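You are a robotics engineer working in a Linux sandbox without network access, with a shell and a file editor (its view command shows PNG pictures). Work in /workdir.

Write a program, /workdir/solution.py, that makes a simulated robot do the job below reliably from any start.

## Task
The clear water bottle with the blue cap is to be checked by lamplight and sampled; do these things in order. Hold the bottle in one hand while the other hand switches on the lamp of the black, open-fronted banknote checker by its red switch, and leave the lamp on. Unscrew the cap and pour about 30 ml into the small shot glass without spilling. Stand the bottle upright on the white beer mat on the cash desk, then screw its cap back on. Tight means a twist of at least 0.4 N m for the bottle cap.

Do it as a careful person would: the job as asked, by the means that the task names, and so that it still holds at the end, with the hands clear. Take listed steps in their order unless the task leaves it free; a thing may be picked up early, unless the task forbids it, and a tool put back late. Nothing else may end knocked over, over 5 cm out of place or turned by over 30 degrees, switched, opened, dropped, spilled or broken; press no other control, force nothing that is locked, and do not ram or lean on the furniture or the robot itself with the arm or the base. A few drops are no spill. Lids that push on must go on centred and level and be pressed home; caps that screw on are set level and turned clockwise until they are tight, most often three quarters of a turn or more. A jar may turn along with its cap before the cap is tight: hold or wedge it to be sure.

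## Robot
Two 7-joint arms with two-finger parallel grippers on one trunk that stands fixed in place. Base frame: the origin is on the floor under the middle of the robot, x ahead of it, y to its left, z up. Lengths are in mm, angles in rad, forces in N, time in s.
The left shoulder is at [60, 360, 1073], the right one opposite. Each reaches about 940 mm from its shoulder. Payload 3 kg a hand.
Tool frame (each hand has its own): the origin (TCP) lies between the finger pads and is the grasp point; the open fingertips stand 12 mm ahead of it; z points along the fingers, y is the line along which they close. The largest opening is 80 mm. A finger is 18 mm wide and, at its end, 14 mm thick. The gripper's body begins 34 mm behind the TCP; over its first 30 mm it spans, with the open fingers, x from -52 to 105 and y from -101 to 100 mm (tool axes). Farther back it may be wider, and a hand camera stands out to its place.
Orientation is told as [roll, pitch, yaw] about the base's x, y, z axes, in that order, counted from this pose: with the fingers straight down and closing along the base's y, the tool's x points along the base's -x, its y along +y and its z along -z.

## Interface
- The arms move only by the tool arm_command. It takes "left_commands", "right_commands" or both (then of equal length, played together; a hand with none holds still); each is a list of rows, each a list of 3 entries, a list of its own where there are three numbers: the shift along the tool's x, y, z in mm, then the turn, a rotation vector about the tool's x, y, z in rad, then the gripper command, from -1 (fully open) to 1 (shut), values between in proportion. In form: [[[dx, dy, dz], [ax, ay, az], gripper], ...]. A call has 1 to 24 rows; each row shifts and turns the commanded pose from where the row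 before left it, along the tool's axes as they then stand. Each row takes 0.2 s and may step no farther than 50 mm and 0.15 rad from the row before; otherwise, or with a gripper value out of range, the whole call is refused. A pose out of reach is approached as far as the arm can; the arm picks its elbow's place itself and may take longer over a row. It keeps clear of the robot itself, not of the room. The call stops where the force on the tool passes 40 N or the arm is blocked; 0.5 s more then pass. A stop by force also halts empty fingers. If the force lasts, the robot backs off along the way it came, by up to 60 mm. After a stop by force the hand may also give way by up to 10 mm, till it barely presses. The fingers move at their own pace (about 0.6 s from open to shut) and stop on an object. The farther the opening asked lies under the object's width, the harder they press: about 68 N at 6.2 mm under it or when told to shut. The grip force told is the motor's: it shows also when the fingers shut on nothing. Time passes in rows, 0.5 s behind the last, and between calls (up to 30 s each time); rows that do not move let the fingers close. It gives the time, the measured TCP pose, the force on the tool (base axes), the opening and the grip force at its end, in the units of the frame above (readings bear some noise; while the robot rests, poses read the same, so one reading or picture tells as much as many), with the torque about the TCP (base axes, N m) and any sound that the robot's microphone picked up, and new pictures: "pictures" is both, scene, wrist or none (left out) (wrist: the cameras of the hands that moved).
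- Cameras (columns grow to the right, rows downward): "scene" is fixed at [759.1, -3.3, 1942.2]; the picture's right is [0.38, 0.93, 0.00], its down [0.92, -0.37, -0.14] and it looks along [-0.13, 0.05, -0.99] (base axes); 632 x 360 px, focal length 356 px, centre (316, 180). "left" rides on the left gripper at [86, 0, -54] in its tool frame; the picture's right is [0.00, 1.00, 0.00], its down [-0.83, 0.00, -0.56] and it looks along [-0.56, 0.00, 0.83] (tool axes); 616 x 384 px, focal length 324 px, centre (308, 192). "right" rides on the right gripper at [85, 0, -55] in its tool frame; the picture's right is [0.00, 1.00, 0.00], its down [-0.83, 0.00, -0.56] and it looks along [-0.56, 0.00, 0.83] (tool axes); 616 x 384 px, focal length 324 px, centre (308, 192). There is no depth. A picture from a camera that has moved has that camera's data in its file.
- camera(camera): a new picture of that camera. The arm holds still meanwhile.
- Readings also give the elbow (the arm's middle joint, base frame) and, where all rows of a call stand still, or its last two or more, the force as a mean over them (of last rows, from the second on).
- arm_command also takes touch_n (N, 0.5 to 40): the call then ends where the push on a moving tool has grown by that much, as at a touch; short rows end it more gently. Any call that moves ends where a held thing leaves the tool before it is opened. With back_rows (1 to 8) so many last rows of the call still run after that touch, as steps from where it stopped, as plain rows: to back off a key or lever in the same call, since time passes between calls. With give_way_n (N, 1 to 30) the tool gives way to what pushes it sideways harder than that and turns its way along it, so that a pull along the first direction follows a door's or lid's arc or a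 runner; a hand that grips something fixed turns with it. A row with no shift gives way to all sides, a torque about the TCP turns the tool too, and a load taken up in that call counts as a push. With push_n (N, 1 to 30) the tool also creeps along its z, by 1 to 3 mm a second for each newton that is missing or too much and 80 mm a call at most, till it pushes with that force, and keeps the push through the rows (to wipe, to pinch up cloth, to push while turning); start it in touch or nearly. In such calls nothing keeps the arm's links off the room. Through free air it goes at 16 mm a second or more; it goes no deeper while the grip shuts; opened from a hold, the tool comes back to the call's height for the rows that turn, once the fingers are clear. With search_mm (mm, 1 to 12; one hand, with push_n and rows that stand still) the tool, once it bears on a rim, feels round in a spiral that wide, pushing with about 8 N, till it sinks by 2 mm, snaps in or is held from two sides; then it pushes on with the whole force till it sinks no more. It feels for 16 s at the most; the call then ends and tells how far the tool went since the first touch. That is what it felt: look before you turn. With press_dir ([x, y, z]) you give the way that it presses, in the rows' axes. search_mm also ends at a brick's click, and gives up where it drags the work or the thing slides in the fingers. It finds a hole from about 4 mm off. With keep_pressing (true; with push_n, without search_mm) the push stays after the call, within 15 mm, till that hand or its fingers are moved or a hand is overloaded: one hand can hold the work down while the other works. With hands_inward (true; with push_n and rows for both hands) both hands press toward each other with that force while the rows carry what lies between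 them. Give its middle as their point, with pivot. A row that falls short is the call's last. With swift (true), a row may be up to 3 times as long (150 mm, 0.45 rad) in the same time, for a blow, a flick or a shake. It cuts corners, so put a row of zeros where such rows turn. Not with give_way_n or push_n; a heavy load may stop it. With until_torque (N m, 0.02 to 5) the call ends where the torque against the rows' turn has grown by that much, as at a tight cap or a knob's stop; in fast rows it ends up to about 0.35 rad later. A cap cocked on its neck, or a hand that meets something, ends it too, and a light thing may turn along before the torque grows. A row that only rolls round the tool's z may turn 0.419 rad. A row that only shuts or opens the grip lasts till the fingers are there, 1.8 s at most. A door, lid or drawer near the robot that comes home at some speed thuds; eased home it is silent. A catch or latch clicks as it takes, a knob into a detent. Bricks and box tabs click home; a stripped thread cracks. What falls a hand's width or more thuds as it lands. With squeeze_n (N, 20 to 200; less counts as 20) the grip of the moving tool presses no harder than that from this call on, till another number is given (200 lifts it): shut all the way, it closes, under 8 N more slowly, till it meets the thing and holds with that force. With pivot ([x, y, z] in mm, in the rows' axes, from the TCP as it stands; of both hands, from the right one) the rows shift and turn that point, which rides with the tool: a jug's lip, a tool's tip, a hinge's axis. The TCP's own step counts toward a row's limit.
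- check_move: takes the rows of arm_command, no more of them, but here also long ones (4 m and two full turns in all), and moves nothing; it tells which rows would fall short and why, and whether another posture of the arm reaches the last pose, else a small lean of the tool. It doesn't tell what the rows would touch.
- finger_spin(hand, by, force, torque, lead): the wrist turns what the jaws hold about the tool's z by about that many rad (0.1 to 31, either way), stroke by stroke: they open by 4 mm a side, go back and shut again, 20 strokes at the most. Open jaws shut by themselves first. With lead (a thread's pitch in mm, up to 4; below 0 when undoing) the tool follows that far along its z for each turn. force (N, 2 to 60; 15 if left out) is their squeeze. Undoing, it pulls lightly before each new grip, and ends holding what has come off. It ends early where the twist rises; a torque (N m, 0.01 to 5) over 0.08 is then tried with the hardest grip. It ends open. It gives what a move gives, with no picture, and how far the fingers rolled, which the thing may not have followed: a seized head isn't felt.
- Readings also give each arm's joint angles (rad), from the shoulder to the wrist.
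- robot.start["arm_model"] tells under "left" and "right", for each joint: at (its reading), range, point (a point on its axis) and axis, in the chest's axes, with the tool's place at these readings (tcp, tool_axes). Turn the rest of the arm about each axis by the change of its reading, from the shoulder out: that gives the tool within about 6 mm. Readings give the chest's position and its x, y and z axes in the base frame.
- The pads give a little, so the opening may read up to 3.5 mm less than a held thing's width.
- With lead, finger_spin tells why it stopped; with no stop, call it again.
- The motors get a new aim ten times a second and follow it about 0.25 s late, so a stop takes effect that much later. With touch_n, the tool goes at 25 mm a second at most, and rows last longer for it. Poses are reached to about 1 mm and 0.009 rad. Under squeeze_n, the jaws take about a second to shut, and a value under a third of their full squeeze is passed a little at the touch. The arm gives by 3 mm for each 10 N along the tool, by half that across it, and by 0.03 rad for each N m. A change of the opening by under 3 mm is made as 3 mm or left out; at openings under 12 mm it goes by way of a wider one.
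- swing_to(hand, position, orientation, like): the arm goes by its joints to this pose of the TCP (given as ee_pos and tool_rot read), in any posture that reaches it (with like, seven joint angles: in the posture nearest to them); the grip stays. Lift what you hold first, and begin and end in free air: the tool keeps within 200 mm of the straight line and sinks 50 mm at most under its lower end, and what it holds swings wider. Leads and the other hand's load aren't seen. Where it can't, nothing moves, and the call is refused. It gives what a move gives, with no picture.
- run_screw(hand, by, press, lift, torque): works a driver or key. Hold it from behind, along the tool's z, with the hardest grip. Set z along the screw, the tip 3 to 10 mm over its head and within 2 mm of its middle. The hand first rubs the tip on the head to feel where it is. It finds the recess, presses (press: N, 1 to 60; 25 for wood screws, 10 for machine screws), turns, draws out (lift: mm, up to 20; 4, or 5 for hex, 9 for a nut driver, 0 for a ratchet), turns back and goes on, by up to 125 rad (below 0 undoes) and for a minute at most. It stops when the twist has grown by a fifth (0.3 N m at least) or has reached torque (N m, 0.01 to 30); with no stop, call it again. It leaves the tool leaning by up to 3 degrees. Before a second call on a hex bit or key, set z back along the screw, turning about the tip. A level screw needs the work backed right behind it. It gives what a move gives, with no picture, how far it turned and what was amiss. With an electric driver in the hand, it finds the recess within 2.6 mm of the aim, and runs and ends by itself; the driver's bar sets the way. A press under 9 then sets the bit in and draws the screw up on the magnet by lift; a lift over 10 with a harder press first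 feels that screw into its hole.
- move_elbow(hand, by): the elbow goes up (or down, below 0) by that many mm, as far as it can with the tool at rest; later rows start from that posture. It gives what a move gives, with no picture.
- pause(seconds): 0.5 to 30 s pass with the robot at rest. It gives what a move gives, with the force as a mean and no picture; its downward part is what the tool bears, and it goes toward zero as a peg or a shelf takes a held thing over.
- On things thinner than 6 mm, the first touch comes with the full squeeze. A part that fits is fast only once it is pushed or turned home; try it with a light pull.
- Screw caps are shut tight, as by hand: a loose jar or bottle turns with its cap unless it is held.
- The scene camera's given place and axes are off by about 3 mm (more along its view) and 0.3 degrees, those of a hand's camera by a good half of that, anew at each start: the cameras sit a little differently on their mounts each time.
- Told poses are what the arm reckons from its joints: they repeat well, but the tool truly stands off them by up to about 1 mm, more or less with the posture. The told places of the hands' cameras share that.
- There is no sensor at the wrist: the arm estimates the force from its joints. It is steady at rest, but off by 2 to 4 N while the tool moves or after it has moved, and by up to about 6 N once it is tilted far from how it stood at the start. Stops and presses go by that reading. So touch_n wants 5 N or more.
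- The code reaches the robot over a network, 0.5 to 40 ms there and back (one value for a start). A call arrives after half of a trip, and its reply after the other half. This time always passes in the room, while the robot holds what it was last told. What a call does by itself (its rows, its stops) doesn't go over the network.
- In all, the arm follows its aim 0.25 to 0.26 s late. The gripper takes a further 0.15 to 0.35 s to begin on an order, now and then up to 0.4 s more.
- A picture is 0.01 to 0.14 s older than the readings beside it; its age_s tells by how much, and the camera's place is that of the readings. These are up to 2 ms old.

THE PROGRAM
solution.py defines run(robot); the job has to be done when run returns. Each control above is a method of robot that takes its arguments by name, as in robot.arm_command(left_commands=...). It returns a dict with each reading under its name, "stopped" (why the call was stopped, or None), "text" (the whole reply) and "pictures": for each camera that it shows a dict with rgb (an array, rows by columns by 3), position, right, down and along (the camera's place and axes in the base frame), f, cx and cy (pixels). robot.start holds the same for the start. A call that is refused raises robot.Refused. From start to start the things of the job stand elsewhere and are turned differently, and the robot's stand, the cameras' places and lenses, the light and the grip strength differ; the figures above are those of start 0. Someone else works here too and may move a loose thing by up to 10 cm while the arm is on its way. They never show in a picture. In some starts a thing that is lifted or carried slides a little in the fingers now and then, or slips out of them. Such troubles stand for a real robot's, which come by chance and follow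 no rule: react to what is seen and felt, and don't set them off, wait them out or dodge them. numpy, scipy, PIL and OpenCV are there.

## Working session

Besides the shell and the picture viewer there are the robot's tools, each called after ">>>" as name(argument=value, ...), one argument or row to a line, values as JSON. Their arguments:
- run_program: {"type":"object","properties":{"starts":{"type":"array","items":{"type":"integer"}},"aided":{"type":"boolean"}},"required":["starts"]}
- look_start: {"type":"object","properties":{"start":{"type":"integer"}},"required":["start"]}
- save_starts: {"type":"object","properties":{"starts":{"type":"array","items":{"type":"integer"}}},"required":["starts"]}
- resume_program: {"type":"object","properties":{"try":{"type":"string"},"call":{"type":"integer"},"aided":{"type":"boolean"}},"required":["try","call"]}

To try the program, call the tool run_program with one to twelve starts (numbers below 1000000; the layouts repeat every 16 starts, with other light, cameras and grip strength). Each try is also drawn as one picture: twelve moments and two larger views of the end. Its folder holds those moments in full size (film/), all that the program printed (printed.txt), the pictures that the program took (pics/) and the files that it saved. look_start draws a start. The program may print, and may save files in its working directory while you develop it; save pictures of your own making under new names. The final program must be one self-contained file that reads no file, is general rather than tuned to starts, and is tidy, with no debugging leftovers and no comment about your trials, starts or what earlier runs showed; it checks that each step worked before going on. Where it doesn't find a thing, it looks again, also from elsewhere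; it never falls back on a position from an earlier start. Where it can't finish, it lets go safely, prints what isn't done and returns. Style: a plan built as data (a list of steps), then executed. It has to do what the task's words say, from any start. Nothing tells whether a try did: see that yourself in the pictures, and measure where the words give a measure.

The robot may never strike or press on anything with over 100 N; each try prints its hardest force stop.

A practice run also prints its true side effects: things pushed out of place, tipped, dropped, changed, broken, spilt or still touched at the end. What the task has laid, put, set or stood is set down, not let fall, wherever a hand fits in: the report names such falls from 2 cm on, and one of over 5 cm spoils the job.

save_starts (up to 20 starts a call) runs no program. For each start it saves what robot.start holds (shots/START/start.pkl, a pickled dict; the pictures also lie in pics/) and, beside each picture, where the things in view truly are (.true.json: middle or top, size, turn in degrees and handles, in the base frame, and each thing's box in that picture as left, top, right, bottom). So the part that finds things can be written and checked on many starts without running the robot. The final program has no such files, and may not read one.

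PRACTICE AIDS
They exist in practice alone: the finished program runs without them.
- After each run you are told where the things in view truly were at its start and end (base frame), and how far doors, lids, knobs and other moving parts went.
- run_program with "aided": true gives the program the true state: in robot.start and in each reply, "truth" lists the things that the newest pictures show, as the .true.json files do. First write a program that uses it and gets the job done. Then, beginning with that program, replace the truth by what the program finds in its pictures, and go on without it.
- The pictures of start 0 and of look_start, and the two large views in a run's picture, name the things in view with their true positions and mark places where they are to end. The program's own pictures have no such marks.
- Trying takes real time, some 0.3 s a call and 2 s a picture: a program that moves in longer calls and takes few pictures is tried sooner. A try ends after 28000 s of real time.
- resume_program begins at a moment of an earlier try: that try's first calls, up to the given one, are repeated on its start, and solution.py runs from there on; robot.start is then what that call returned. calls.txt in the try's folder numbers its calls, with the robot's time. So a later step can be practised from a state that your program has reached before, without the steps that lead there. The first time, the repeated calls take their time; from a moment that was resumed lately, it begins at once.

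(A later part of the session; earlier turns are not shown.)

```bash
cd /workdir && wc -l p*.py dev.py x*.py && cat build.sh && cat p0_head.py p1_vision.py
```

```text
   81 p0_head.py
  166 p1_vision.py
  165 p2_arm.py
  473 p3_job.py
  382 p3_old.py
   70 dev.py
    1 x1.py
   23 x2.py
    2 x3.py
 1363 total
#!/bin/bash
# build.sh [extra files]: final = no args
cat p0_head.py p1_vision.py p2_arm.py p3_job.py "$@" > solution.py && python3 -m py_compile solution.py && wc -l solution.py
"""Check a water bottle by lamplight, pour a 30 ml sample, and stand it on the mat with its cap tight.

The left hand holds the bottle throughout. The right hand works the lamp's switch and the cap, and its
camera watches the shot glass fill. Lengths are in mm, angles in degrees, places in the base frame.
"""
import time
from collections import namedtuple

import cv2
import numpy as np
from scipy.spatial.transform import Rotation

UP = np.array([0.0, 0.0, 1.0])
LEVEL = np.eye(3)[:2]
DESK = 900.0
DESK_FRONT, DESK_BACK = 520.0, 900.0

# The bottle: radii, and heights over its base.
BOTTLE_R, CAP_R = 34.0, 16.2
BAND_H, GRASP_H, RING_H, CAP_H, MOUTH_H = 111.0, 118.0, 222.0, 232.0, 238.0

# The shot glass, outside and inside; the mat; the lamp's lever.
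GLASS_H, RIM_R = 60.0, 22.3
FLOOR_H, FLOOR_R, BRIM_R = 9.0, 15.0, 21.2
MAT_R, MAT_H = 48.0, 2.0
LEVER_Z = DESK + 124.5

SAMPLE_ML = 30.0
TIGHT_NM = 0.75


class Trouble(Exception):
    """A step did not go as planned."""


# ---------------------------------------------------------------- geometry

def unit(v):
    return np.asarray(v, float) / np.linalg.norm(v)


def heading(azimuth):
    return np.array([np.cos(np.radians(azimuth)), np.sin(np.radians(azimuth)), 0.0])


def azimuth_of(v):
    return float(np.degrees(np.arctan2(v[1], v[0])))


def at_height(p, z):
    return np.array([p[0], p[1], z], float)


def gap(a, b):
    """The distance between two places, seen from above."""
    return float(np.hypot(a[0] - b[0], a[1] - b[1]))


def turn(axis, degrees):
    return Rotation.from_rotvec(unit(axis) * np.radians(degrees)).as_matrix()


def turn_between(a, b):
    """The rotation vector, in the axes of a, that leads from axes a to axes b."""
    return Rotation.from_matrix(a.T @ b).as_rotvec()


def meeting_point(rays):
    """The point nearest to some rays, each given by two of its points."""
    across = [np.eye(3) - np.outer(unit(b - a), unit(b - a)) for a, b in rays]
    return np.linalg.solve(sum(across), sum(m @ a for m, (a, _) in zip(across, rays)))


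def inner_radius(height):
    return FLOOR_R + (BRIM_R - FLOOR_R) * (height - FLOOR_H) / (GLASS_H - FLOOR_H)


def millilitres(height):
    """What the shot glass holds when the water stands this high over the desk."""
    r = inner_radius(height)
    return np.pi / 3 * (height - FLOOR_H) * (FLOOR_R ** 2 + FLOOR_R * r + r ** 2) / 1000


# ---------------------------------------------------------------- seeing

# A round mark by which a thing is found: the tone that it shows, its radius, the width of its line (none
# for the edge of a solid patch), how many degrees of it show on either side of its nearest point, the
# heights of its near and far halves, and the least score that counts as a sighting.
Mark = namedtuple("Mark", "tone radius line arc heights least")
MAT = Mark("white", MAT_R, 0, 175, (0, 0), 0.72)
MAT_FRONT = Mark("white", MAT_R, 0, 95, (0, 0), 0.6)
RIM = Mark("pale", RIM_R, 2.0, 175, (0, 0), 0.58)
LOW_RIM = Mark("pale", RIM_R, 2.0, 175, (0, 0), 0.3)
BAND = Mark("blue", BOTTLE_R, 8.0, 65, (0, 0), 0.4)
RING = Mark("blue", 15.2, 2.8, 85, (0, 0), 0.5)
SHUT_CAP = Mark("blue", CAP_R, 0, 175, (-12, 7), 0.68)


class View:
    """A picture with its camera, and the tones that pick out the things of the job."""

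    def __init__(self, picture):
        self.position = np.asarray(picture["position"], float)
        self.axes = np.array([picture["right"], picture["down"], picture["along"]], float)
        self.f = float(picture["f"])
        self.centre = np.array([picture["cx"], picture["cy"]], float) - 0.5
        self.rgb = cv2.GaussianBlur(np.asarray(picture["rgb"], np.float32), (0, 0), 0.6)
        self.log = np.log(self.rgb + 8)
        r, g, b = cv2.split(self.log)
        pale = np.minimum(np.minimum(r, g), b)
        blue = (g - r > 0.0) & (b - r > 0.3) & (b - g > 0.08)
        # Each tone: a measure in units of a clear contrast, and where the colour is truly that.
        self.tones = {"white": (pale / 0.8, pale > 4.3), "pale": (pale / 0.3, pale > 3.0),
                      "blue": ((b - 1.5 * r) / 0.8, cv2.dilate(blue.astype(np.uint8), np.ones((3, 3))))}
        self.blue = blue
        self.red = (r - g > 1.0) & (r - b > 1.0) & (r > 3.9)
        self.violet = (b - g > 0.5) & (b - r > 0.2) & (b > 4.8)

    def project(self, points):
        q = (np.asarray(points, float) - self.position) @ self.axes.T
        return self.centre + self.f * q[..., :2] / np.maximum(q[..., 2:], 1e-3)

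    def on_level(self, pixel, z):
        """Where a pixel's ray meets the height z."""
        ray = np.append((np.asarray(pixel) - self.centre) / self.f, 1) @ self.axes
        return self.position + ray * (z - self.position[2]) / min(ray[2], -1e-3)

    def pixel_size(self, place):
        return max((place - self.position) @ self.axes[2], 50) / self.f

    def sample(self, image, points):
        return at_pixels(image, self.project(points))


def at_pixels(image, uv):
    """An image's values at a table of pixels; NaN outside the picture."""
    return cv2.remap(image.astype(np.float32, copy=False), uv.astype(np.float32), None,
                     cv2.INTER_LINEAR, borderValue=(np.nan,) * 4)


def patches(mask):
    """The pixels (column, row) of each patch of a mask that the picture's edge does not cut."""
    count, labels, stats, _ = cv2.connectedComponentsWithStats(mask.astype(np.uint8))
    return [np.argwhere(labels == k)[:, ::-1].astype(np.float32)
            for k, (x, y, w, h, area) in enumerate(stats)
            if k and area >= 12 and x and y and x + w < mask.shape[1] and y + h < mask.shape[0]]


def is_solid(pixels):
    return len(pixels) > 0.8 * cv2.contourArea(cv2.convexHull(pixels))


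def mark_scores(view, mark, centres, axis):
    """For each of some centres, the share of a mark's outline that shows there."""
    toward = np.cross(axis, np.cross(view.position - centres, axis))
    toward = (toward / (np.linalg.norm(toward, axis=1, keepdims=True) + 1e-9))[:, None]
    aside = np.cross(axis, toward)
    angles = np.radians(np.linspace(-mark.arc, mark.arc, 36))[:, None]
    cos, sin = np.cos(angles), np.sin(angles)
    points = centres[:, None] + mark.radius * (cos * toward + sin * aside) + np.where(cos > 0, *mark.heights) * axis
    uv = view.project(points)
    along = view.project(points + cos * aside - sin * toward) - uv
    outward = along[..., ::-1] * [-1, 1] / (np.linalg.norm(along, axis=2, keepdims=True) + 1e-9)
    outward *= np.sign((view.position - centres) @ axis)[:, None, None] * max(
        1.5, (mark.line / 2 + 1.1) / view.pixel_size(centres.mean(axis=0)))
    measure, true_colour = view.tones[mark.tone]
    inner, outer = at_pixels(measure, uv - outward), at_pixels(measure, uv + outward)
    contrast = at_pixels(measure, uv) - np.maximum(inner, outer) if mark.line else inner - outer
    coloured = at_pixels(true_colour, uv if mark.line else uv - outward)
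    return np.nan_to_num(np.tanh(contrast).clip(-0.3) * (0.3 + 0.7 * coloured)).mean(axis=1)


def find_mark(view, mark, guess, reach, axis=UP, plane=LEVEL):
    """The centre of a mark, in a plane through a guess and within reach of it; None if it does not show."""
    def grid(middle, half_width, step):
        steps = np.arange(-half_width, half_width + step / 2, step)
        return middle + np.stack(np.meshgrid(steps, steps), axis=-1).reshape(-1, 2) @ plane

    centres = grid(guess, reach, 1.0 if reach < 50 else 2.0)
    centres = centres[(centres[:, 0] > DESK_FRONT) & (centres[:, 0] < DESK_BACK)]
    scores = np.concatenate([mark_scores(view, mark, part, axis)
                             for part in np.array_split(centres, len(centres) // 5000 + 1)])
    centres = grid(centres[np.argmax(scores)], 3, 0.25)
    scores = mark_scores(view, mark, centres, axis)
    view.score = scores.max()
    if scores.max() < mark.least:
        return None
    return np.average(centres, axis=0, weights=(scores - 0.93 * scores.max()).clip(0))


def find_on_desk(view, mark, height, near=None, reach=130):
    """Where a thing stands that shows a mark at a height: near a place, or anywhere on the desk."""
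    if near is None:
        near, reach = (700, 50), 450
    found = find_mark(view, mark, at_height(near, DESK + height), reach)
    return None if found is None else at_height(found, DESK)


def top_mark(capped):
    """The mark on the bottle's top, and its height over the bottle's base."""
    return (SHUT_CAP, CAP_H) if capped else (RING, RING_H)


def find_bottle(view, capped, *where):
    return find_on_desk(view, *top_mark(capped), *where)


def find_glass(view, *where):
    return find_on_desk(view, RIM, GLASS_H, *where)


def find_mat(view, *where):
    return find_on_desk(view, MAT, MAT_H, *where)


def find_lever(view):
    """The middle of the lamp's lever: the solid red patch of its size that lies on black."""
    found = []
    for pixels in patches(view.red):
        place = view.on_level(pixels.mean(axis=0), LEVER_Z)
        area = len(pixels) * view.pixel_size(place) ** 2
        if 800 < place[0] < 1100 and abs(place[1]) < 350 and 300 < area < 2000 and is_solid(pixels):
            x0, y0 = np.maximum(pixels.min(axis=0) - 4, 0).astype(int)
            x1, y1 = (pixels.max(axis=0) + 5).astype(int)
            found.append((np.percentile(view.rgb[y0:y1, x0:x1].max(axis=2), 20), place))
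    darkness, place = min(found, key=lambda f: f[0], default=(255, None))
    return place if darkness < 60 else None


def lamp_glows(view, lever):
    """Whether violet light shows along the checker's head, to the left of its lever."""
    y, z = np.meshgrid(np.arange(10, 140, 2), np.arange(-48, 22, 1))
    return np.nansum(view.sample(view.violet, lever + np.stack([np.full(y.shape, 12), y, z], axis=-1))) > 60


def water_level(view, before, glass, old_level):
    """How high the water stands in the glass. It changes the look of the far wall over its whole width,
    up to a sharp edge; drops and the stream change only patches of it."""
    heights = np.arange(old_level - 2, GLASS_H - 4, 0.25)
    away = azimuth_of(glass - view.position)
    arc = np.array([heading(away + a) for a in np.degrees(np.arcsin(np.linspace(-0.92, 0.92, 41)))])
    wall = glass + heights[:, None, None] * UP + inner_radius(heights)[:, None, None] * arc
    exposure = np.median(view.log - before.log, axis=(0, 1))
    change = np.abs(view.sample(view.log, wall) - before.sample(before.log, wall) - exposure).max(axis=2)
    wet = np.interp(change, [0.1, 0.4], [0, 1]).mean(axis=1)
    edge = np.convolve(np.pad(wet, (6, 5), "edge"), np.repeat([-1, 1], 6) / 6, "valid")
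    return max(heights[np.argmax(np.cumsum(wet - 0.55) + 20 * edge)], old_level)
```

```bash
cd /workdir && cat p2_arm.py p3_job.py
```

```text
# ---------------------------------------------------------------- moving

FINGERS_DOWN = np.diag([-1.0, 1.0, -1.0])
CAMERA_PLACE, CAMERA_LEAN = np.array([86.0, 0.0, -54.0]), 34.2
ROW_S, MAX_ROWS = 0.2, 24


def tool_axes(azimuth, dip=90.0, camera_up=False):
    """The tool's axes with the fingers pointing at an azimuth and dipped below the level."""
    c, s = np.cos(np.radians(dip)), np.sin(np.radians(dip))
    z = c * heading(azimuth) - s * UP
    x = (s * heading(azimuth) + c * UP) * (1 if camera_up else -1)
    return np.column_stack([x, np.cross(z, x), z])


def viewing_pose(target, azimuth, dip, distance):
    """The tool's pose in which its camera looks at a target."""
    axes = tool_axes(azimuth, dip + CAMERA_LEAN)
    return target - distance * tool_axes(azimuth, dip)[:, 2] - axes @ CAMERA_PLACE, axes


def roll_pitch_yaw(axes):
    m = axes @ FINGERS_DOWN
    level = np.hypot(m[0, 0], m[1, 0])
    if level < 1e-6:
        return [0.0, float(np.arctan2(-m[2, 0], level)), float(np.arctan2(-m[0, 1], m[1, 1]))]
    return [float(a) for a in np.arctan2([m[2, 1], -m[2, 0], m[1, 0]], [m[2, 2], level, m[0, 0]])]


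class Link:
    """The robot, with its latest readings."""

    def __init__(self, robot):
        self.robot, self.readings = robot, robot.start

    def call(self, control, **arguments):
        try:
            self.readings = getattr(self.robot, control)(**arguments)
        except self.robot.Refused as refusal:
            raise Trouble(f"{control} was refused: {refusal}") from None
        return self.readings["stopped"]

    def look(self, camera):
        return View(self.robot.camera(camera=camera)["pictures"][camera])

    def wait(self, seconds):
        self.call("pause", seconds=seconds)


class Arm:
    """One arm. It keeps the commanded pose (place, axes) and turns paths in the base frame into rows."""

    def __init__(self, link, side):
        self.link, self.side, self.jaws = link, side, -1.0
        self.place, self.axes = self.pose()

    def read(self, name):
        return np.array(self.link.readings[f"{self.side}_{name}"], float)

    def pose(self):
        return self.read("ee_pos"), Rotation.from_euler("xyz", self.read("tool_rot")).as_matrix() @ FINGERS_DOWN

    def wrist(self):
        """The last joint's reading."""
        return np.degrees(self.read("joint angles")[6])

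    def plumb(self):
        """The tool's axes as they are turned now, with the fingers straight down."""
        return tool_axes(azimuth_of(-self.axes[:, 0]))

    def look(self):
        return self.link.look(self.side)

    def call(self, control, **arguments):
        """A control that leaves the tool at a pose of its own making."""
        stopped = self.link.call(control, **arguments)
        self.place, self.axes = self.pose()
        return stopped

    def follow(self, poses, **options):
        """One row to each pose. With options that feel for something, the reason for a stop is returned."""
        if len(poses) > MAX_ROWS:
            return self.follow(poses[:MAX_ROWS], **options) or self.follow(poses[MAX_ROWS:], **options)
        rows = []
        for place, axes in poses:
            rows.append([(self.axes.T @ (place - self.place)).tolist(),
                         turn_between(self.axes, axes).tolist(), self.jaws])
            self.place, self.axes = np.array(place, float), axes
        aim, aim_axes = self.place, self.axes
        stopped = self.call("arm_command", **{f"{self.side}_commands": rows}, **options)
        if options.keys() & {"touch_n", "push_n", "until_torque"}:
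            return stopped
        if stopped:
            raise Trouble(f"the {self.side} hand was stopped: {stopped}")
        if np.linalg.norm(self.place - aim) > 8 or np.linalg.norm(turn_between(self.axes, aim_axes)) > 0.06:
            raise Trouble(f"the {self.side} hand fell short of its aim")
        self.place, self.axes = aim, aim_axes
        return None

    def glide(self, path, seconds, **options):
        """Follow path(0..1), starting and ending gently."""
        s = np.linspace(0, 1, int(np.clip(np.ceil(seconds / ROW_S), 2, MAX_ROWS)) + 1)[1:]
        return self.follow([path(k) for k in s * s * (3 - 2 * s)], **options)

    def move(self, place, axes=None, speed=140.0, spin=25.0, **options):
        """Go straight to a pose, at a mean speed in mm and degrees a second."""
        axes = self.axes if axes is None else axes
        self.place, self.axes = origin, start = self.pose()
        shift = np.asarray(place, float) - origin
        twist = turn_between(start, axes)
        seconds = max(np.linalg.norm(shift) / speed, np.degrees(np.linalg.norm(twist)) / spin)
        legs = int(seconds / (ROW_S * MAX_ROWS)) + 1
        for leg in range(legs):
            def path(k):
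                part = (leg + k) / legs
                return origin + part * shift, start @ Rotation.from_rotvec(part * twist).as_matrix()
            stopped = self.glide(path, seconds / legs, **options)
            if stopped:
                return stopped
        return None

    def settle(self, place, axes=None, **options):
        """Move, and make up for what the arm is still off by."""
        self.move(place, axes, **options)
        for _ in range(2):
            if np.linalg.norm(self.pose()[0] - place) > 0.8:
                self.move(place)

    def rise(self, z, **options):
        if self.place[2] < z - 1:
            self.move(at_height(self.place, z), **options)

    def roll(self, degrees, advance=0.0, step=18.0, **options):
        """Turn about the fingers' axis, clockwise as the hand sees it, going forward along that axis."""
        count = int(np.ceil(abs(degrees) / step))
        parts = np.arange(1, count + 1) / max(count, 1)
        poses = [(self.place + k * advance * self.axes[:, 2], self.axes @ turn(UP, k * degrees)) for k in parts]
        return self.follow(poses, **options) if poses else None

    def roll_to(self, wrist, **options):
        return self.roll(wrist - self.wrist(), **options)

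    def swing(self, place, axes, like):
        stopped = self.call("swing_to", hand=self.side, position=np.asarray(place, float).tolist(),
                            orientation=roll_pitch_yaw(axes), like=list(like))
        if stopped:
            raise Trouble(f"the {self.side} arm was stopped in its swing: {stopped}")

    def stand(self, rows=1, **options):
        """Rows in which the tool stands still."""
        return self.call("arm_command", **{f"{self.side}_commands": [[[0, 0, 0], [0, 0, 0], self.jaws]] * rows},
                         **options)

    def open(self, width=80.0):
        self.jaws = 1 - width / 40
        self.stand()

    def shut(self, force=200):
        self.jaws = 1.0
        self.stand(squeeze_n=force)

    def holds(self, width):
        return self.jaws > 0 and abs(self.read("width") - width) < 4.5


# ---------------------------------------------------------------- the job

LEFT_SHOULDER = np.array([60.0, 360.0, 1073.0])
STATION = np.array([370.0, -150.0])
LOOKOUTS = (((480, -200, 1280), 15), ((480, -20, 1300), 30), ((560, -260, 1260), 45), ((440, -60, 1330), -10))

# Postures for swing_to: a level left hand, a right hand pointing down, and a right hand at the switch
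# with its wrist held high over the glass.
SIDEWAYS = (-0.3, 0.55, 0.5, 2.0, 1.8, 1.0, 0.6)
DOWNWARD = (0.1, -0.1, 0.2, 1.7, 0.0, 1.6, 0.2)
REACHING = (0.4, 1.0, -0.3, 1.0, 0.8, 0.45, -0.5)

# The last joint's readings between which the right hand turns the cap.
WOUND, UNWOUND = 100.0, -190.0

# Where the neck's ring lies in the left tool's frame with a good grip, and how far the cap's middle
# stands ahead of the right tool.
NECK_IN_HAND = np.array([RING_H - GRASP_H, 0.0, 2.5])
CAP_AHEAD = 3.5

CARRY_AZIMUTH, POUR_AZIMUTH = -85.0, -105.0
LOW, HIGH, OVER_BOTTLE = DESK + 26, DESK + GLASS_H + 35, DESK + 315
DRY_TILT, LAST_TILT = 68.0, 100.0


class Job:
    """What is known of the desk, and the steps that work on it."""

    def __init__(self, robot):
        self.link = Link(robot)
        self.left, self.right = Arm(self.link, "left"), Arm(self.link, "right")
        self.first_views = [View(robot.start["pictures"][c]) for c in ("right", "left", "scene")]
        self.bottle = self.glass = self.mat = self.lever = None
        self.neck = NECK_IN_HAND
        self.tilt = 0.0
        self.capped = True
        self.level = FLOOR_H

    # ---- looking

    def seek(self, what, find, views=()):
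        """Where a thing is: in the given views, as the cameras stand, or from one lookout after another."""
        def fresh_views():
            yield from views
            yield from (self.link.look(camera) for camera in ("scene", "left"))
            for place, azimuth in LOOKOUTS:
                self.right.rise(OVER_BOTTLE)
                self.right.swing(place, tool_axes(azimuth), DOWNWARD)
                yield from (self.link.look(camera) for camera in ("right", "scene"))

        for view in fresh_views():
            place = find(view)
            if place is not None:
                return place
        raise Trouble(f"the {what} is not to be seen")

    def view_of(self, target, dip, distance):
        """A picture of a point from the right camera, which keeps to the robot's side of the desk."""
        away = target[:2] - STATION
        distance = max(distance, min(np.linalg.norm(away) / np.cos(np.radians(dip)), 1.8 * distance))
        self.right.move(*viewing_pose(target, azimuth_of(away), dip, distance), speed=180, spin=30)
        return self.right.look()

    def survey(self):
        self.bottle = self.seek("bottle", lambda view: find_bottle(view, True), self.first_views)
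        self.glass = self.seek("shot glass", find_glass, self.first_views)
        self.mat = self.seek("beer mat", find_mat, self.first_views)
        self.lever = self.seek("lamp's switch", find_lever, self.first_views)

    def check_glass(self):
        """See where the glass stands now, so that the bottle can pass it."""
        view = self.view_of(self.glass + GLASS_H * UP, 45, 330)
        self.glass = self.seek("shot glass", lambda view: find_glass(view, self.glass), [view])

    # ---- the bottle in the left hand

    def on_bottle(self, height):
        """The point of the held bottle's axis at a height over its base."""
        place, axes = self.left.pose()
        return place + axes @ (self.neck + [height - RING_H, 0, 0])

    def hand_pose(self, point, height, azimuth=CARRY_AZIMUTH, tilt=0.0):
        """The left tool's pose that puts the bottle's axis, at a height over its base, on a point."""
        axes = turn(np.cross(UP, heading(POUR_AZIMUTH)), tilt) @ tool_axes(azimuth, 0, camera_up=True)
        return point - axes @ (self.neck + [height - RING_H, 0, 0]), axes

    def note_top(self, point, height):
        """Take over where the held bottle's axis was seen at a height over its base."""
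        self.neck = self.neck + self.left.pose()[1].T @ (point - self.on_bottle(height))

    def measure_grip(self, view):
        """See where the bottle's top is, between the planes of the finger pads."""
        mark, height = top_mark(self.capped)
        axes = self.left.pose()[1]
        top = find_mark(view, mark, self.on_bottle(height), 40, axes[:, 0], axes.T[[0, 2]])
        if top is not None:
            self.note_top(top, height)
        return top

    def grasp_pose(self, back, lift=0.0):
        """The left tool's pose some way before the standing bottle, coming from the desk's free side."""
        azimuth = azimuth_of(self.bottle - LEFT_SHOULDER) - np.interp(self.bottle[0], [650, 730], [40, 30])
        place, axes = self.hand_pose(self.bottle + lift * UP, 0, max(azimuth, CARRY_AZIMUTH))
        return place - back * axes[:, 2], axes

    def pick_up(self):
        if self.left.place[2] < OVER_BOTTLE:
            self.clear_left()
            self.bottle = self.seek("bottle", lambda view: find_bottle(view, self.capped, self.bottle, 200))
        self.left.open()
        self.left.swing(*self.grasp_pose(120, 310), SIDEWAYS)
        for _ in range(3):
            self.left.move(*self.grasp_pose(120, 170))
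            seen = find_bottle(self.left.look(), self.capped, self.bottle)
            if seen is None:
                raise Trouble("the bottle is not where it was")
            moved, self.bottle = gap(seen, self.bottle), seen
            if moved < 15:
                break
        for back in (110, 65):
            self.left.move(*self.grasp_pose(back))
            seen = find_on_desk(self.left.look(), BAND, BAND_H, self.bottle, 15)
            if seen is None:
                raise Trouble("the bottle is not in front of the hand")
            self.bottle = seen
        self.left.move(*self.grasp_pose(0), speed=60)
        self.grip_bottle()

    def grip_bottle(self):
        self.left.shut()
        if not self.left.holds(2 * BOTTLE_R):
            raise Trouble("the fingers did not shut on the bottle")

    def set_down(self):
        """Lower the bottle until it stands, and open the fingers round it."""
        self.bottle = at_height(self.on_bottle(0), DESK)
        if self.left.read("width") > 15:
            lowest = at_height(self.left.place, DESK + GRASP_H - 15)
            if not self.left.move(lowest, speed=10, touch_n=5):
                raise Trouble("the bottle does not come to stand")
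        self.left.open()
        self.neck = NECK_IN_HAND

    def regrip(self):
        self.set_down()
        self.left.move(*self.hand_pose(self.bottle, 0, azimuth_of(self.left.axes[:, 2])), speed=30)
        self.grip_bottle()

    def hold_bottle(self):
        """Have the bottle well in the left hand and clear of the desk, picking it up or gripping it anew."""
        if not self.left.holds(2 * BOTTLE_R):
            self.pick_up()
        for _ in range(4):
            self.left.rise(self.left.place[2] + LOW - self.on_bottle(0)[2], speed=30)
            if not self.left.holds(2 * BOTTLE_R):
                raise Trouble("the bottle has slipped out of the fingers")
            view = self.view_of(self.on_bottle(RING_H), 15, 270)
            self.seek("held bottle", self.measure_grip, [view])
            if np.linalg.norm(self.neck - NECK_IN_HAND) < 8:
                return
            self.regrip()
        raise Trouble("the bottle keeps sliding in the fingers")

    def carry(self, place, azimuth=CARRY_AZIMUTH):
        """Carry the upright bottle to above a place: low, by the desk's clear front, and over the glass."""
        base = self.on_bottle(0)
        way = [base, at_height(place, LOW)]
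        if base[0] > 720 and gap(base, place) > 60:
            way.insert(1, at_height((700, base[1]), LOW))
        passed = np.vstack([np.linspace(a, b, 40) for a, b in zip(way, way[1:])])
        z = HIGH if min(gap(p, self.glass) for p in passed) < BOTTLE_R + RIM_R + 20 else LOW
        stops = [(at_height(p, z), azimuth_of(self.left.axes[:, 2])) for p in way[:-1]]
        for stop, facing in stops + [(at_height(place, z), azimuth), (way[-1], azimuth)]:
            if np.linalg.norm(stop - self.on_bottle(0)) > 5:
                self.left.move(*self.hand_pose(stop, 0, facing), speed=110 if self.capped else 70)

    def clear_left(self):
        if self.left.jaws > 0:
            self.set_down()
        if self.left.place[2] < OVER_BOTTLE:
            self.left.move(self.left.place - 100 * heading(azimuth_of(self.left.axes[:, 2])), speed=80)
            self.left.rise(DESK + 420)

    def clear_right(self):
        """Take the right hand away from where it worked, with its wrist unwound."""
        if self.capped and self.right.jaws > 0:
            self.right.open(56)
        if self.right.place[2] < DESK + 200:
            self.right.move(self.right.place - 50 * self.right.axes[:, 2], speed=80)
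        self.right.rise(OVER_BOTTLE, speed=80)
        if abs(self.right.wrist()) > 60:
            self.right.roll_to(0)
        if self.right.place[0] > 500:
            self.right.move((480, min(self.right.place[1], -150), self.right.place[2]))

    # ---- the lamp

    def light_lamp(self):
        axes = tool_axes(20, 40)

        def finger_at(ahead, z):
            """The tool's place with its fingers' upper front edge so far past the lever's middle."""
            return at_height(self.lever + [ahead, 0, 0], z) - 15 * heading(20)

        self.right.rise(OVER_BOTTLE)
        self.right.swing(finger_at(-100, LEVER_Z + 110), axes, REACHING)
        self.right.shut(40)
        self.carry(self.lever + [-210, 150, 0], -70)
        for extra in (0, 3, 6, 9, 12):
            view = self.right.look()
            if lamp_glows(view, self.lever):
                break
            lever = find_lever(view)
            if lever is None:
                self.lever = self.seek("lamp's switch", find_lever)
                raise Trouble("the switch is not where it was")
            self.lever = lever
            if not self.left.holds(2 * BOTTLE_R):
                raise Trouble("the bottle has slipped out of the fingers")
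            self.right.move(finger_at(-48, LEVER_Z - 27), axes)
            self.right.move(finger_at(-5 + extra / 2, LEVER_Z - 27), speed=40)
            self.right.move(finger_at(-5 + extra / 2, LEVER_Z - 20), speed=20)
            self.right.move(finger_at(-8 + extra / 2, LEVER_Z - 2 + extra), speed=15, touch_n=12)
            self.right.move(finger_at(-48, LEVER_Z - 6), speed=50)
            self.right.move(finger_at(-100, LEVER_Z + 110), axes)
        else:
            raise Trouble("the lamp does not light")
        self.right.move(LOOKOUTS[0][0], tool_axes(20))
        self.right.swing(LOOKOUTS[0][0], tool_axes(30), DOWNWARD)

    # ---- the cap

    def sight_top(self, wrists):
        """Go over the bottle and see its top from two sides, so that the error of the camera's mount cancels."""
        mark, height = top_mark(self.capped)
        guess = self.on_bottle(height)
        self.right.rise(guess[2] + 62)
        self.right.move(guess + 62 * UP, tool_axes(30))
        rays = []
        for wrist in wrists:
            self.right.roll_to(wrist)
            view = self.right.look()
            found = find_mark(view, mark, guess, 30)
            if found is None:
                raise Trouble("the top of the bottle is not to be seen")
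            rays.append((view.position, found))
        top = meeting_point(rays)
        self.note_top(top, height)
        return top

    def unscrew(self):
        spots = [np.array([600.0, y, DESK]) for y in sorted(range(-120, 121, 10), key=abs)]
        self.carry(next(spot for spot in spots if gap(spot, self.glass) > 110))
        self.hold_bottle()
        self.right.open(56)
        cap = self.sight_top((WOUND - 180, WOUND))
        self.right.settle(cap + 30 * UP, self.right.plumb())
        self.right.move(cap + CAP_AHEAD * UP, speed=30)
        self.right.shut()
        if not self.right.holds(2 * CAP_R):
            raise Trouble("the fingers did not shut on the cap")
        self.right.roll(-180, advance=-1.5, step=12)
        for _ in range(2):
            self.right.call("finger_spin", hand="right", by=-12, force=30, lead=-3)
            if self.right.holds(2 * CAP_R):
                break
        self.right.shut()
        if self.right.move(self.right.place + 16 * UP, speed=20, touch_n=10) or not self.right.holds(2 * CAP_R):
            raise Trouble("the cap has not come off")
        self.capped = False
        self.clear_right()

    # ---- the sample

    def pouring_pose(self, tilt):
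        """The mouth nears the glass as the bottle tilts, and stays as low as the bottle's heel allows."""
        t = np.radians(tilt)
        clearance = np.interp(tilt, [0, 40, DRY_TILT], [LOW, LOW, DESK + 16])
        z = max(DESK + GLASS_H + 24, clearance + MOUTH_H * np.cos(t) + BOTTLE_R * np.sin(t))
        short = np.interp(tilt, [0, DRY_TILT], [110, 3])
        return self.hand_pose(at_height(self.glass, z) - short * heading(POUR_AZIMUTH), MOUTH_H, tilt=tilt)

    def tilt_to(self, tilt, seconds):
        start, self.tilt = self.tilt, tilt
        self.left.glide(lambda k: self.pouring_pose(start + k * (tilt - start)), seconds)

    def watching_pose(self, height):
        """The right camera beside the glass, clear of the bottle, looking nearly level at a height over it."""
        return viewing_pose(self.glass + height * UP, np.interp(self.glass[0], [600, 650], [45, 27]), 4, 165)

    def see_glass(self, view):
        glass = find_glass(view, self.glass, 20)
        if glass is None:
            raise Trouble("the shot glass is not where it was")
        self.glass = glass

    def bring_to_glass(self):
        """Tilt the bottle toward the glass, short of pouring, until its neck is seen where it should be."""
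        self.carry(self.glass - 110 * heading(POUR_AZIMUTH))
        self.hold_bottle()
        self.right.move(*self.watching_pose(135))
        self.see_glass(self.right.look())
        self.left.move(*self.pouring_pose(0), speed=40)
        self.tilt_to(35, 3)
        self.tilt_to(DRY_TILT, 4)
        for _ in range(3):
            view = self.right.look()
            self.see_glass(view)
            if self.measure_grip(view) is None or np.linalg.norm(self.neck - NECK_IN_HAND) > 14:
                raise Trouble("the bottle has slid in the fingers")
            before = self.left.place
            self.left.move(*self.pouring_pose(self.tilt), speed=10, spin=4)
            if np.linalg.norm(self.left.place - before) < 8:
                return
        raise Trouble("the bottle's mouth does not come over the glass")

    def run_water(self, measure):
        """Tilt on by little steps whenever no water runs, until what is on its way makes up the sample."""
        readings = [measure()] * 4
        while readings[-1] + 0.7 * (readings[-1] - readings[-3]) < SAMPLE_ML - 0.5:
            if self.tilt > LAST_TILT:
                raise Trouble("no water comes")
            if readings[-1] - readings[-4] < 1.5:
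                self.tilt_to(self.tilt + (0.6 if readings[-1] < 4 else 0.25), 0.4)
            time.sleep(0.3)
            readings.append(min(measure(), readings[-1] + 8))
        self.tilt_to(self.tilt - 6, 0.8)

    def pour(self):
        if millilitres(self.level) > SAMPLE_ML - 5:
            return
        self.bring_to_glass()
        self.right.move(*self.watching_pose(82))
        before, old_level = self.right.look(), self.level

        def measure():
            view = self.right.look()
            if find_on_desk(view, LOW_RIM, GLASS_H, self.glass, 6) is None:
                raise Trouble("the shot glass is not where it was")
            self.level = water_level(view, before, self.glass, old_level)
            return millilitres(self.level)

        for _ in range(3):
            self.run_water(measure)
            self.link.wait(1.5)
            if measure() > SAMPLE_ML - 5:
                break
            self.tilt_to(self.tilt + 5, 3)
        else:
            raise Trouble("the sample is too small")
        print(f"The glass holds about {millilitres(self.level):.0f} ml.")
        self.upend()
        self.clear_right()

    def upend(self):
        """Bring a tilted bottle upright."""
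        for tilt in (45, 0):
            if self.tilt > tilt:
                self.tilt_to(tilt, 3)

    # ---- the mat

    def mat_under_bottle(self):
        return find_on_desk(self.view_of(self.mat, 40, 380), MAT_FRONT, MAT_H, self.on_bottle(0), 20)

    def stand_on_mat(self):
        self.carry(self.mat)
        self.hold_bottle()
        mat = self.mat_under_bottle()
        if mat is None:
            self.carry((600, max(self.mat[1] + 190, self.glass[1] + 110)))
            self.mat = self.seek("beer mat", find_mat, [self.view_of(self.mat, 55, 400)])
            raise Trouble("the beer mat is not where it was")
        self.mat = mat
        self.left.settle(*self.hand_pose(at_height(mat, LOW), 0), speed=40)
        self.regrip()
        mat = self.mat_under_bottle()
        if mat is None or gap(mat, self.bottle) > 10:
            raise Trouble("the bottle does not stand in the middle of the beer mat")

    def start_thread(self):
        """Set the cap on the neck and turn it most of the way down."""
        ring = self.sight_top((UNWOUND + 180, UNWOUND))
        seat = DESK + MAT_H + CAP_H + 3 + CAP_AHEAD
        self.right.settle(at_height(ring, seat + 24), self.right.plumb(), speed=30)
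        if not self.right.move(at_height(ring, seat - 8), speed=12, touch_n=5):
            raise Trouble("the cap does not meet the neck")
        if self.right.place[2] > seat + 6:
            self.right.stand(5, push_n=6, search_mm=7)
        self.right.roll(240, step=12, push_n=5, until_torque=0.5)
        if self.right.wrist() < UNWOUND + 180:
            self.right.roll_to(UNWOUND, advance=-3)
            raise Trouble("the cap sits askew")
        if not self.right.move(self.right.place + 10 * UP, speed=10, touch_n=7):
            raise Trouble("the cap has not caught its thread")
        self.capped = True

    def screw_on(self):
        if self.capped:
            self.right.open(56)
            self.right.settle(self.sight_top((WOUND - 180, WOUND)) + CAP_AHEAD * UP, self.right.plumb(), speed=30)
        else:
            self.start_thread()
        for _ in range(5):
            self.right.open(44)
            self.right.roll_to(WOUND - 100)
            self.right.shut()
            if not self.right.holds(2 * CAP_R):
                raise Trouble("the fingers did not shut on the cap")
            if self.right.roll(100, step=5, until_torque=TIGHT_NM) and self.right.wrist() < WOUND - 80:
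                return
        raise Trouble("the cap does not get tight")

    def clear_hands(self):
        self.clear_right()
        self.left.open()
        self.clear_left()
        top = find_bottle(self.view_of(self.mat + CAP_H * UP, 40, 300), True, self.mat, 30)
        if top is None or gap(top, self.mat) > 20:
            raise Trouble("the shut bottle is not to be seen on the beer mat")

    # ---- when something goes wrong

    def recover(self):
        self.upend()
        self.clear_right()

    def let_go(self):
        pass


# ---------------------------------------------------------------- the plan

Step = namedtuple("Step", "name do needs")
READY_TO_CARRY = (Job.hold_bottle, Job.check_glass)

PLAN = [
    Step("find the bottle, the glass, the mat and the switch", Job.survey, ()),
    Step("hold the bottle and switch on the lamp", Job.light_lamp, READY_TO_CARRY),
    Step("unscrew the cap", Job.unscrew, READY_TO_CARRY),
    Step("pour the sample", Job.pour, READY_TO_CARRY),
    Step("stand the bottle on the mat", Job.stand_on_mat, READY_TO_CARRY),
    Step("screw the cap on", Job.screw_on, ()),
    Step("clear the hands", Job.clear_hands, ()),
]
ATTEMPTS = 4


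def carry_out(job, step):
    """Try a step until it has worked, and tell whether it has."""
    for attempt in range(ATTEMPTS):
        try:
            if attempt:
                job.recover()
            for need in step.needs:
                need(job)
            step.do(job)
            return True
        except Trouble as trouble:
            print(f"{step.name}: {trouble}")
    return False


def run(robot):
    job = Job(robot)
    for index, step in enumerate(PLAN):
        if not carry_out(job, step):
            job.let_go()
            print("Not done: " + "; ".join(rest.name for rest in PLAN[index:]))
            return
    print("Done.")
```

```bash
cd /workdir && cat dev.py x3.py x1.py ev.sh lg.sh
```

```text
# ======================= DEV ONLY =======================
import pickle, sys, time
np.set_printoptions(precision=1, suppress=True, linewidth=200)
_REL = {}; _LOG = open("log.txt", "w"); _T = {}; _N = [0]; _JOB = [None]
def _p(*a): print(*a, file=_LOG, flush=True)
def _who():
    f = sys._getframe(2); names = []
    while f:
        if isinstance(f.f_locals.get("self"), Job) and f.f_code.co_name not in ("fresh_views", "<genexpr>"): names.append(f"{f.f_code.co_name}:{f.f_lineno}")
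        f = f.f_back
    return "/".join(names[::-1])
def _truth(r):
    for t in r.get("truth") or []:
        if "coin" in t["name"] or "token" in t["name"]: continue
        old = _T.get(t["name"]); _T[t["name"]] = t
        if (t["name"] not in ("water bottle", "bottle cap") or (t["name"] == "water bottle" and _JOB[0].left.jaws < 0)) and old and np.abs(np.array(old["centre"]) - t["centre"]).max() > 1.5:
            _p("   !! MOVED", t["name"], old["centre"], "->", t["centre"], t.get("now", ""))
    out = []; j = _JOB[0]; names = [t["name"] for t in r.get("truth") or []]
    for n, arm in (("water bottle", j.left), ("bottle cap", j.right)):
        if n in names:
            p, R = arm.pose(); t = _T[n]; rel = R.T @ (np.array(t["centre"]) - p)
            out += [n[-6:], np.array(t["centre"], int), "tilt", t["tilt"], "yaw", t["yaw"], ("in hand %s" % rel) if np.linalg.norm(rel) < 40 else ""]
    if out: _p("   true", *out)
    for n in ("water bottle", "bottle cap"):
        if n in names:
            arm = j.left if n == "water bottle" else j.right
            p, R = arm.pose(); rel = R.T @ (np.array(_T[n]["centre"]) - p); held = arm.jaws > 0 and np.linalg.norm(rel) < 60
            old = _REL.get(n)
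            if old is not None and arm.jaws > 0 and np.linalg.norm(rel - old) > 2.8: _p("   !! SLID", n, old, "->", rel)
            _REL[n] = rel if held else None
_call0 = Link.call
def _call(self, control, **a):
    who = _who(); _N[0] += 1
    try: s = _call0(self, control, **a)
    except Trouble as e: _p(_N[0], who, control, "REFUSED", e); raise
    r = self.readings; h = a.get("hand") or ("left" if "left_commands" in a else "right")
    extra = [l for l in r["text"].split("\n") if not l.startswith(("clock", "left_", "right_", "chest")) and "joints allow" not in l and l.strip()]
    _p(_N[0], "t%.1f" % r["clock"], who, control[:5], h[0], np.array(r[h + "_ee_pos"]), "F", np.array(r[h + "_ft_force"]), "Tz", r[h + "_ft_torque"][2], "w", r["left_width"], r["right_width"],
       "q", np.array(r[h + "_joint angles"]), extra or "")
    if _WATCH: _N[0] += 1; _truth(self.robot.camera(camera="scene"))
    return s
Link.call = _call
def _look(self, camera):
    who = _who(); _N[0] += 1
    r = self.robot.camera(camera=camera); _p(_N[0], who, "look", camera); _truth(r)
    j = _JOB[0]
    pickle.dump(dict(pic=r["pictures"][camera], truth=dict(_T), who=who, readings={k: v for k, v in self.readings.items() if k not in ("pictures", "arm_model")},
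                     state={k: v for k, v in vars(j).items() if isinstance(v, (np.ndarray, float, bool))}), open("%03d_%s.pkl" % (_N[0], camera), "wb"))
    return View(r["pictures"][camera])
Link.look = _look
_NAMES = {id(m): n for n, m in list(globals().items()) if isinstance(m, Mark)}
_find0 = find_mark
def find_mark(view, mark, guess, reach, axis=UP, plane=LEVEL):
    v = _find0(view, mark, guess, reach, axis, plane); n = _NAMES.get(id(mark), "?")
    thing, dz = dict(MAT=("beer mat", 1), MAT_FRONT=("beer mat", 1), RIM=("shot glass", 30), BAND=("water bottle", BAND_H - 119), RING=("water bottle", RING_H - 119)).get(n, ("bottle cap", 0))
    err = v - _T[thing]["centre"] - dz * axis if v is not None and thing in _T else ""
    _p("    find", n, v, "score %.2f" % getattr(view, "score", -1), "err", err); return v
def _spy(name):
    f0 = globals()[name]
    def f(*a, **k):
        v = f0(*a, **k); _p("   ", name, np.round(np.array(v, float), 1) if v is not None else None); return v
    globals()[name] = f
for _n in ("find_lever", "water_level", "lamp_glows", "meeting_point"): _spy(_n)
_WATCH = False
_init0 = Job.__init__
def _init(self, robot):
    _init0(self, robot); _JOB[0] = self; _truth(robot.start)
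Job.__init__ = _init
_WATCH = True
ATTEMPTS = 2
ATTEMPTS = 1
#!/bin/bash
# ev.sh RUN : slides and moves per start
for d in runs/$1_start*; do echo "== $d"; grep -v "^   true\|^    " $d/log.txt | awk '/!!/{if($0!~/power switch/){split(p,a," "); print a[1],a[2],a[3],$0}; next}{p=$0}' | sed 's/  */ /g' | cut -c1-150 | head -${2:-8}; done
#!/bin/bash
# lg.sh RUN_startN FROM TO : compact log between call numbers
awk -v a=$2 -v b=$3 '/^[0-9]/{n=$1} n>=a&&n<=b' runs/$1/log.txt | sed -e 's/stopped in row/ROW/' -e 's/; the commanded pose.*//' -e 's/ q \[.* \([-0-9.]*\) *\] / q7 \1 /' -e 's/ arm_c / /' -e 's/  */ /g' -e 's/le cap/cap/' -e 's/\.0 / /g'| awk '/^ true/{printf " |%s",$0; next}{printf "\n%s",$0}' | cut -c1-${4:-260} | head -70; echo
```

```bash
cd /workdir && sed -i 's/LOW_RIM = Mark("pale", RIM_R, 2.0, 175, (0, 0), 0.3)/LOW_RIM = Mark("pale", RIM_R, 2.0, 175, (0, 0), 0.22)/' p1_vision.py && ./build.sh dev.py x3.py; ls runs | tail -15; nproc; free -g | head -2
```

```text
957 solution.py
011_start13
011_start2
011_start7
012_start1
012_start10
012_start12
012_start14
012_start15
012_start3
012_start4
012_start5
012_start6
012_start7
012_start8
012_start9
2
               total        used        free      shared  buff/cache   available
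Mem:               3           0           3           0           0           3
```

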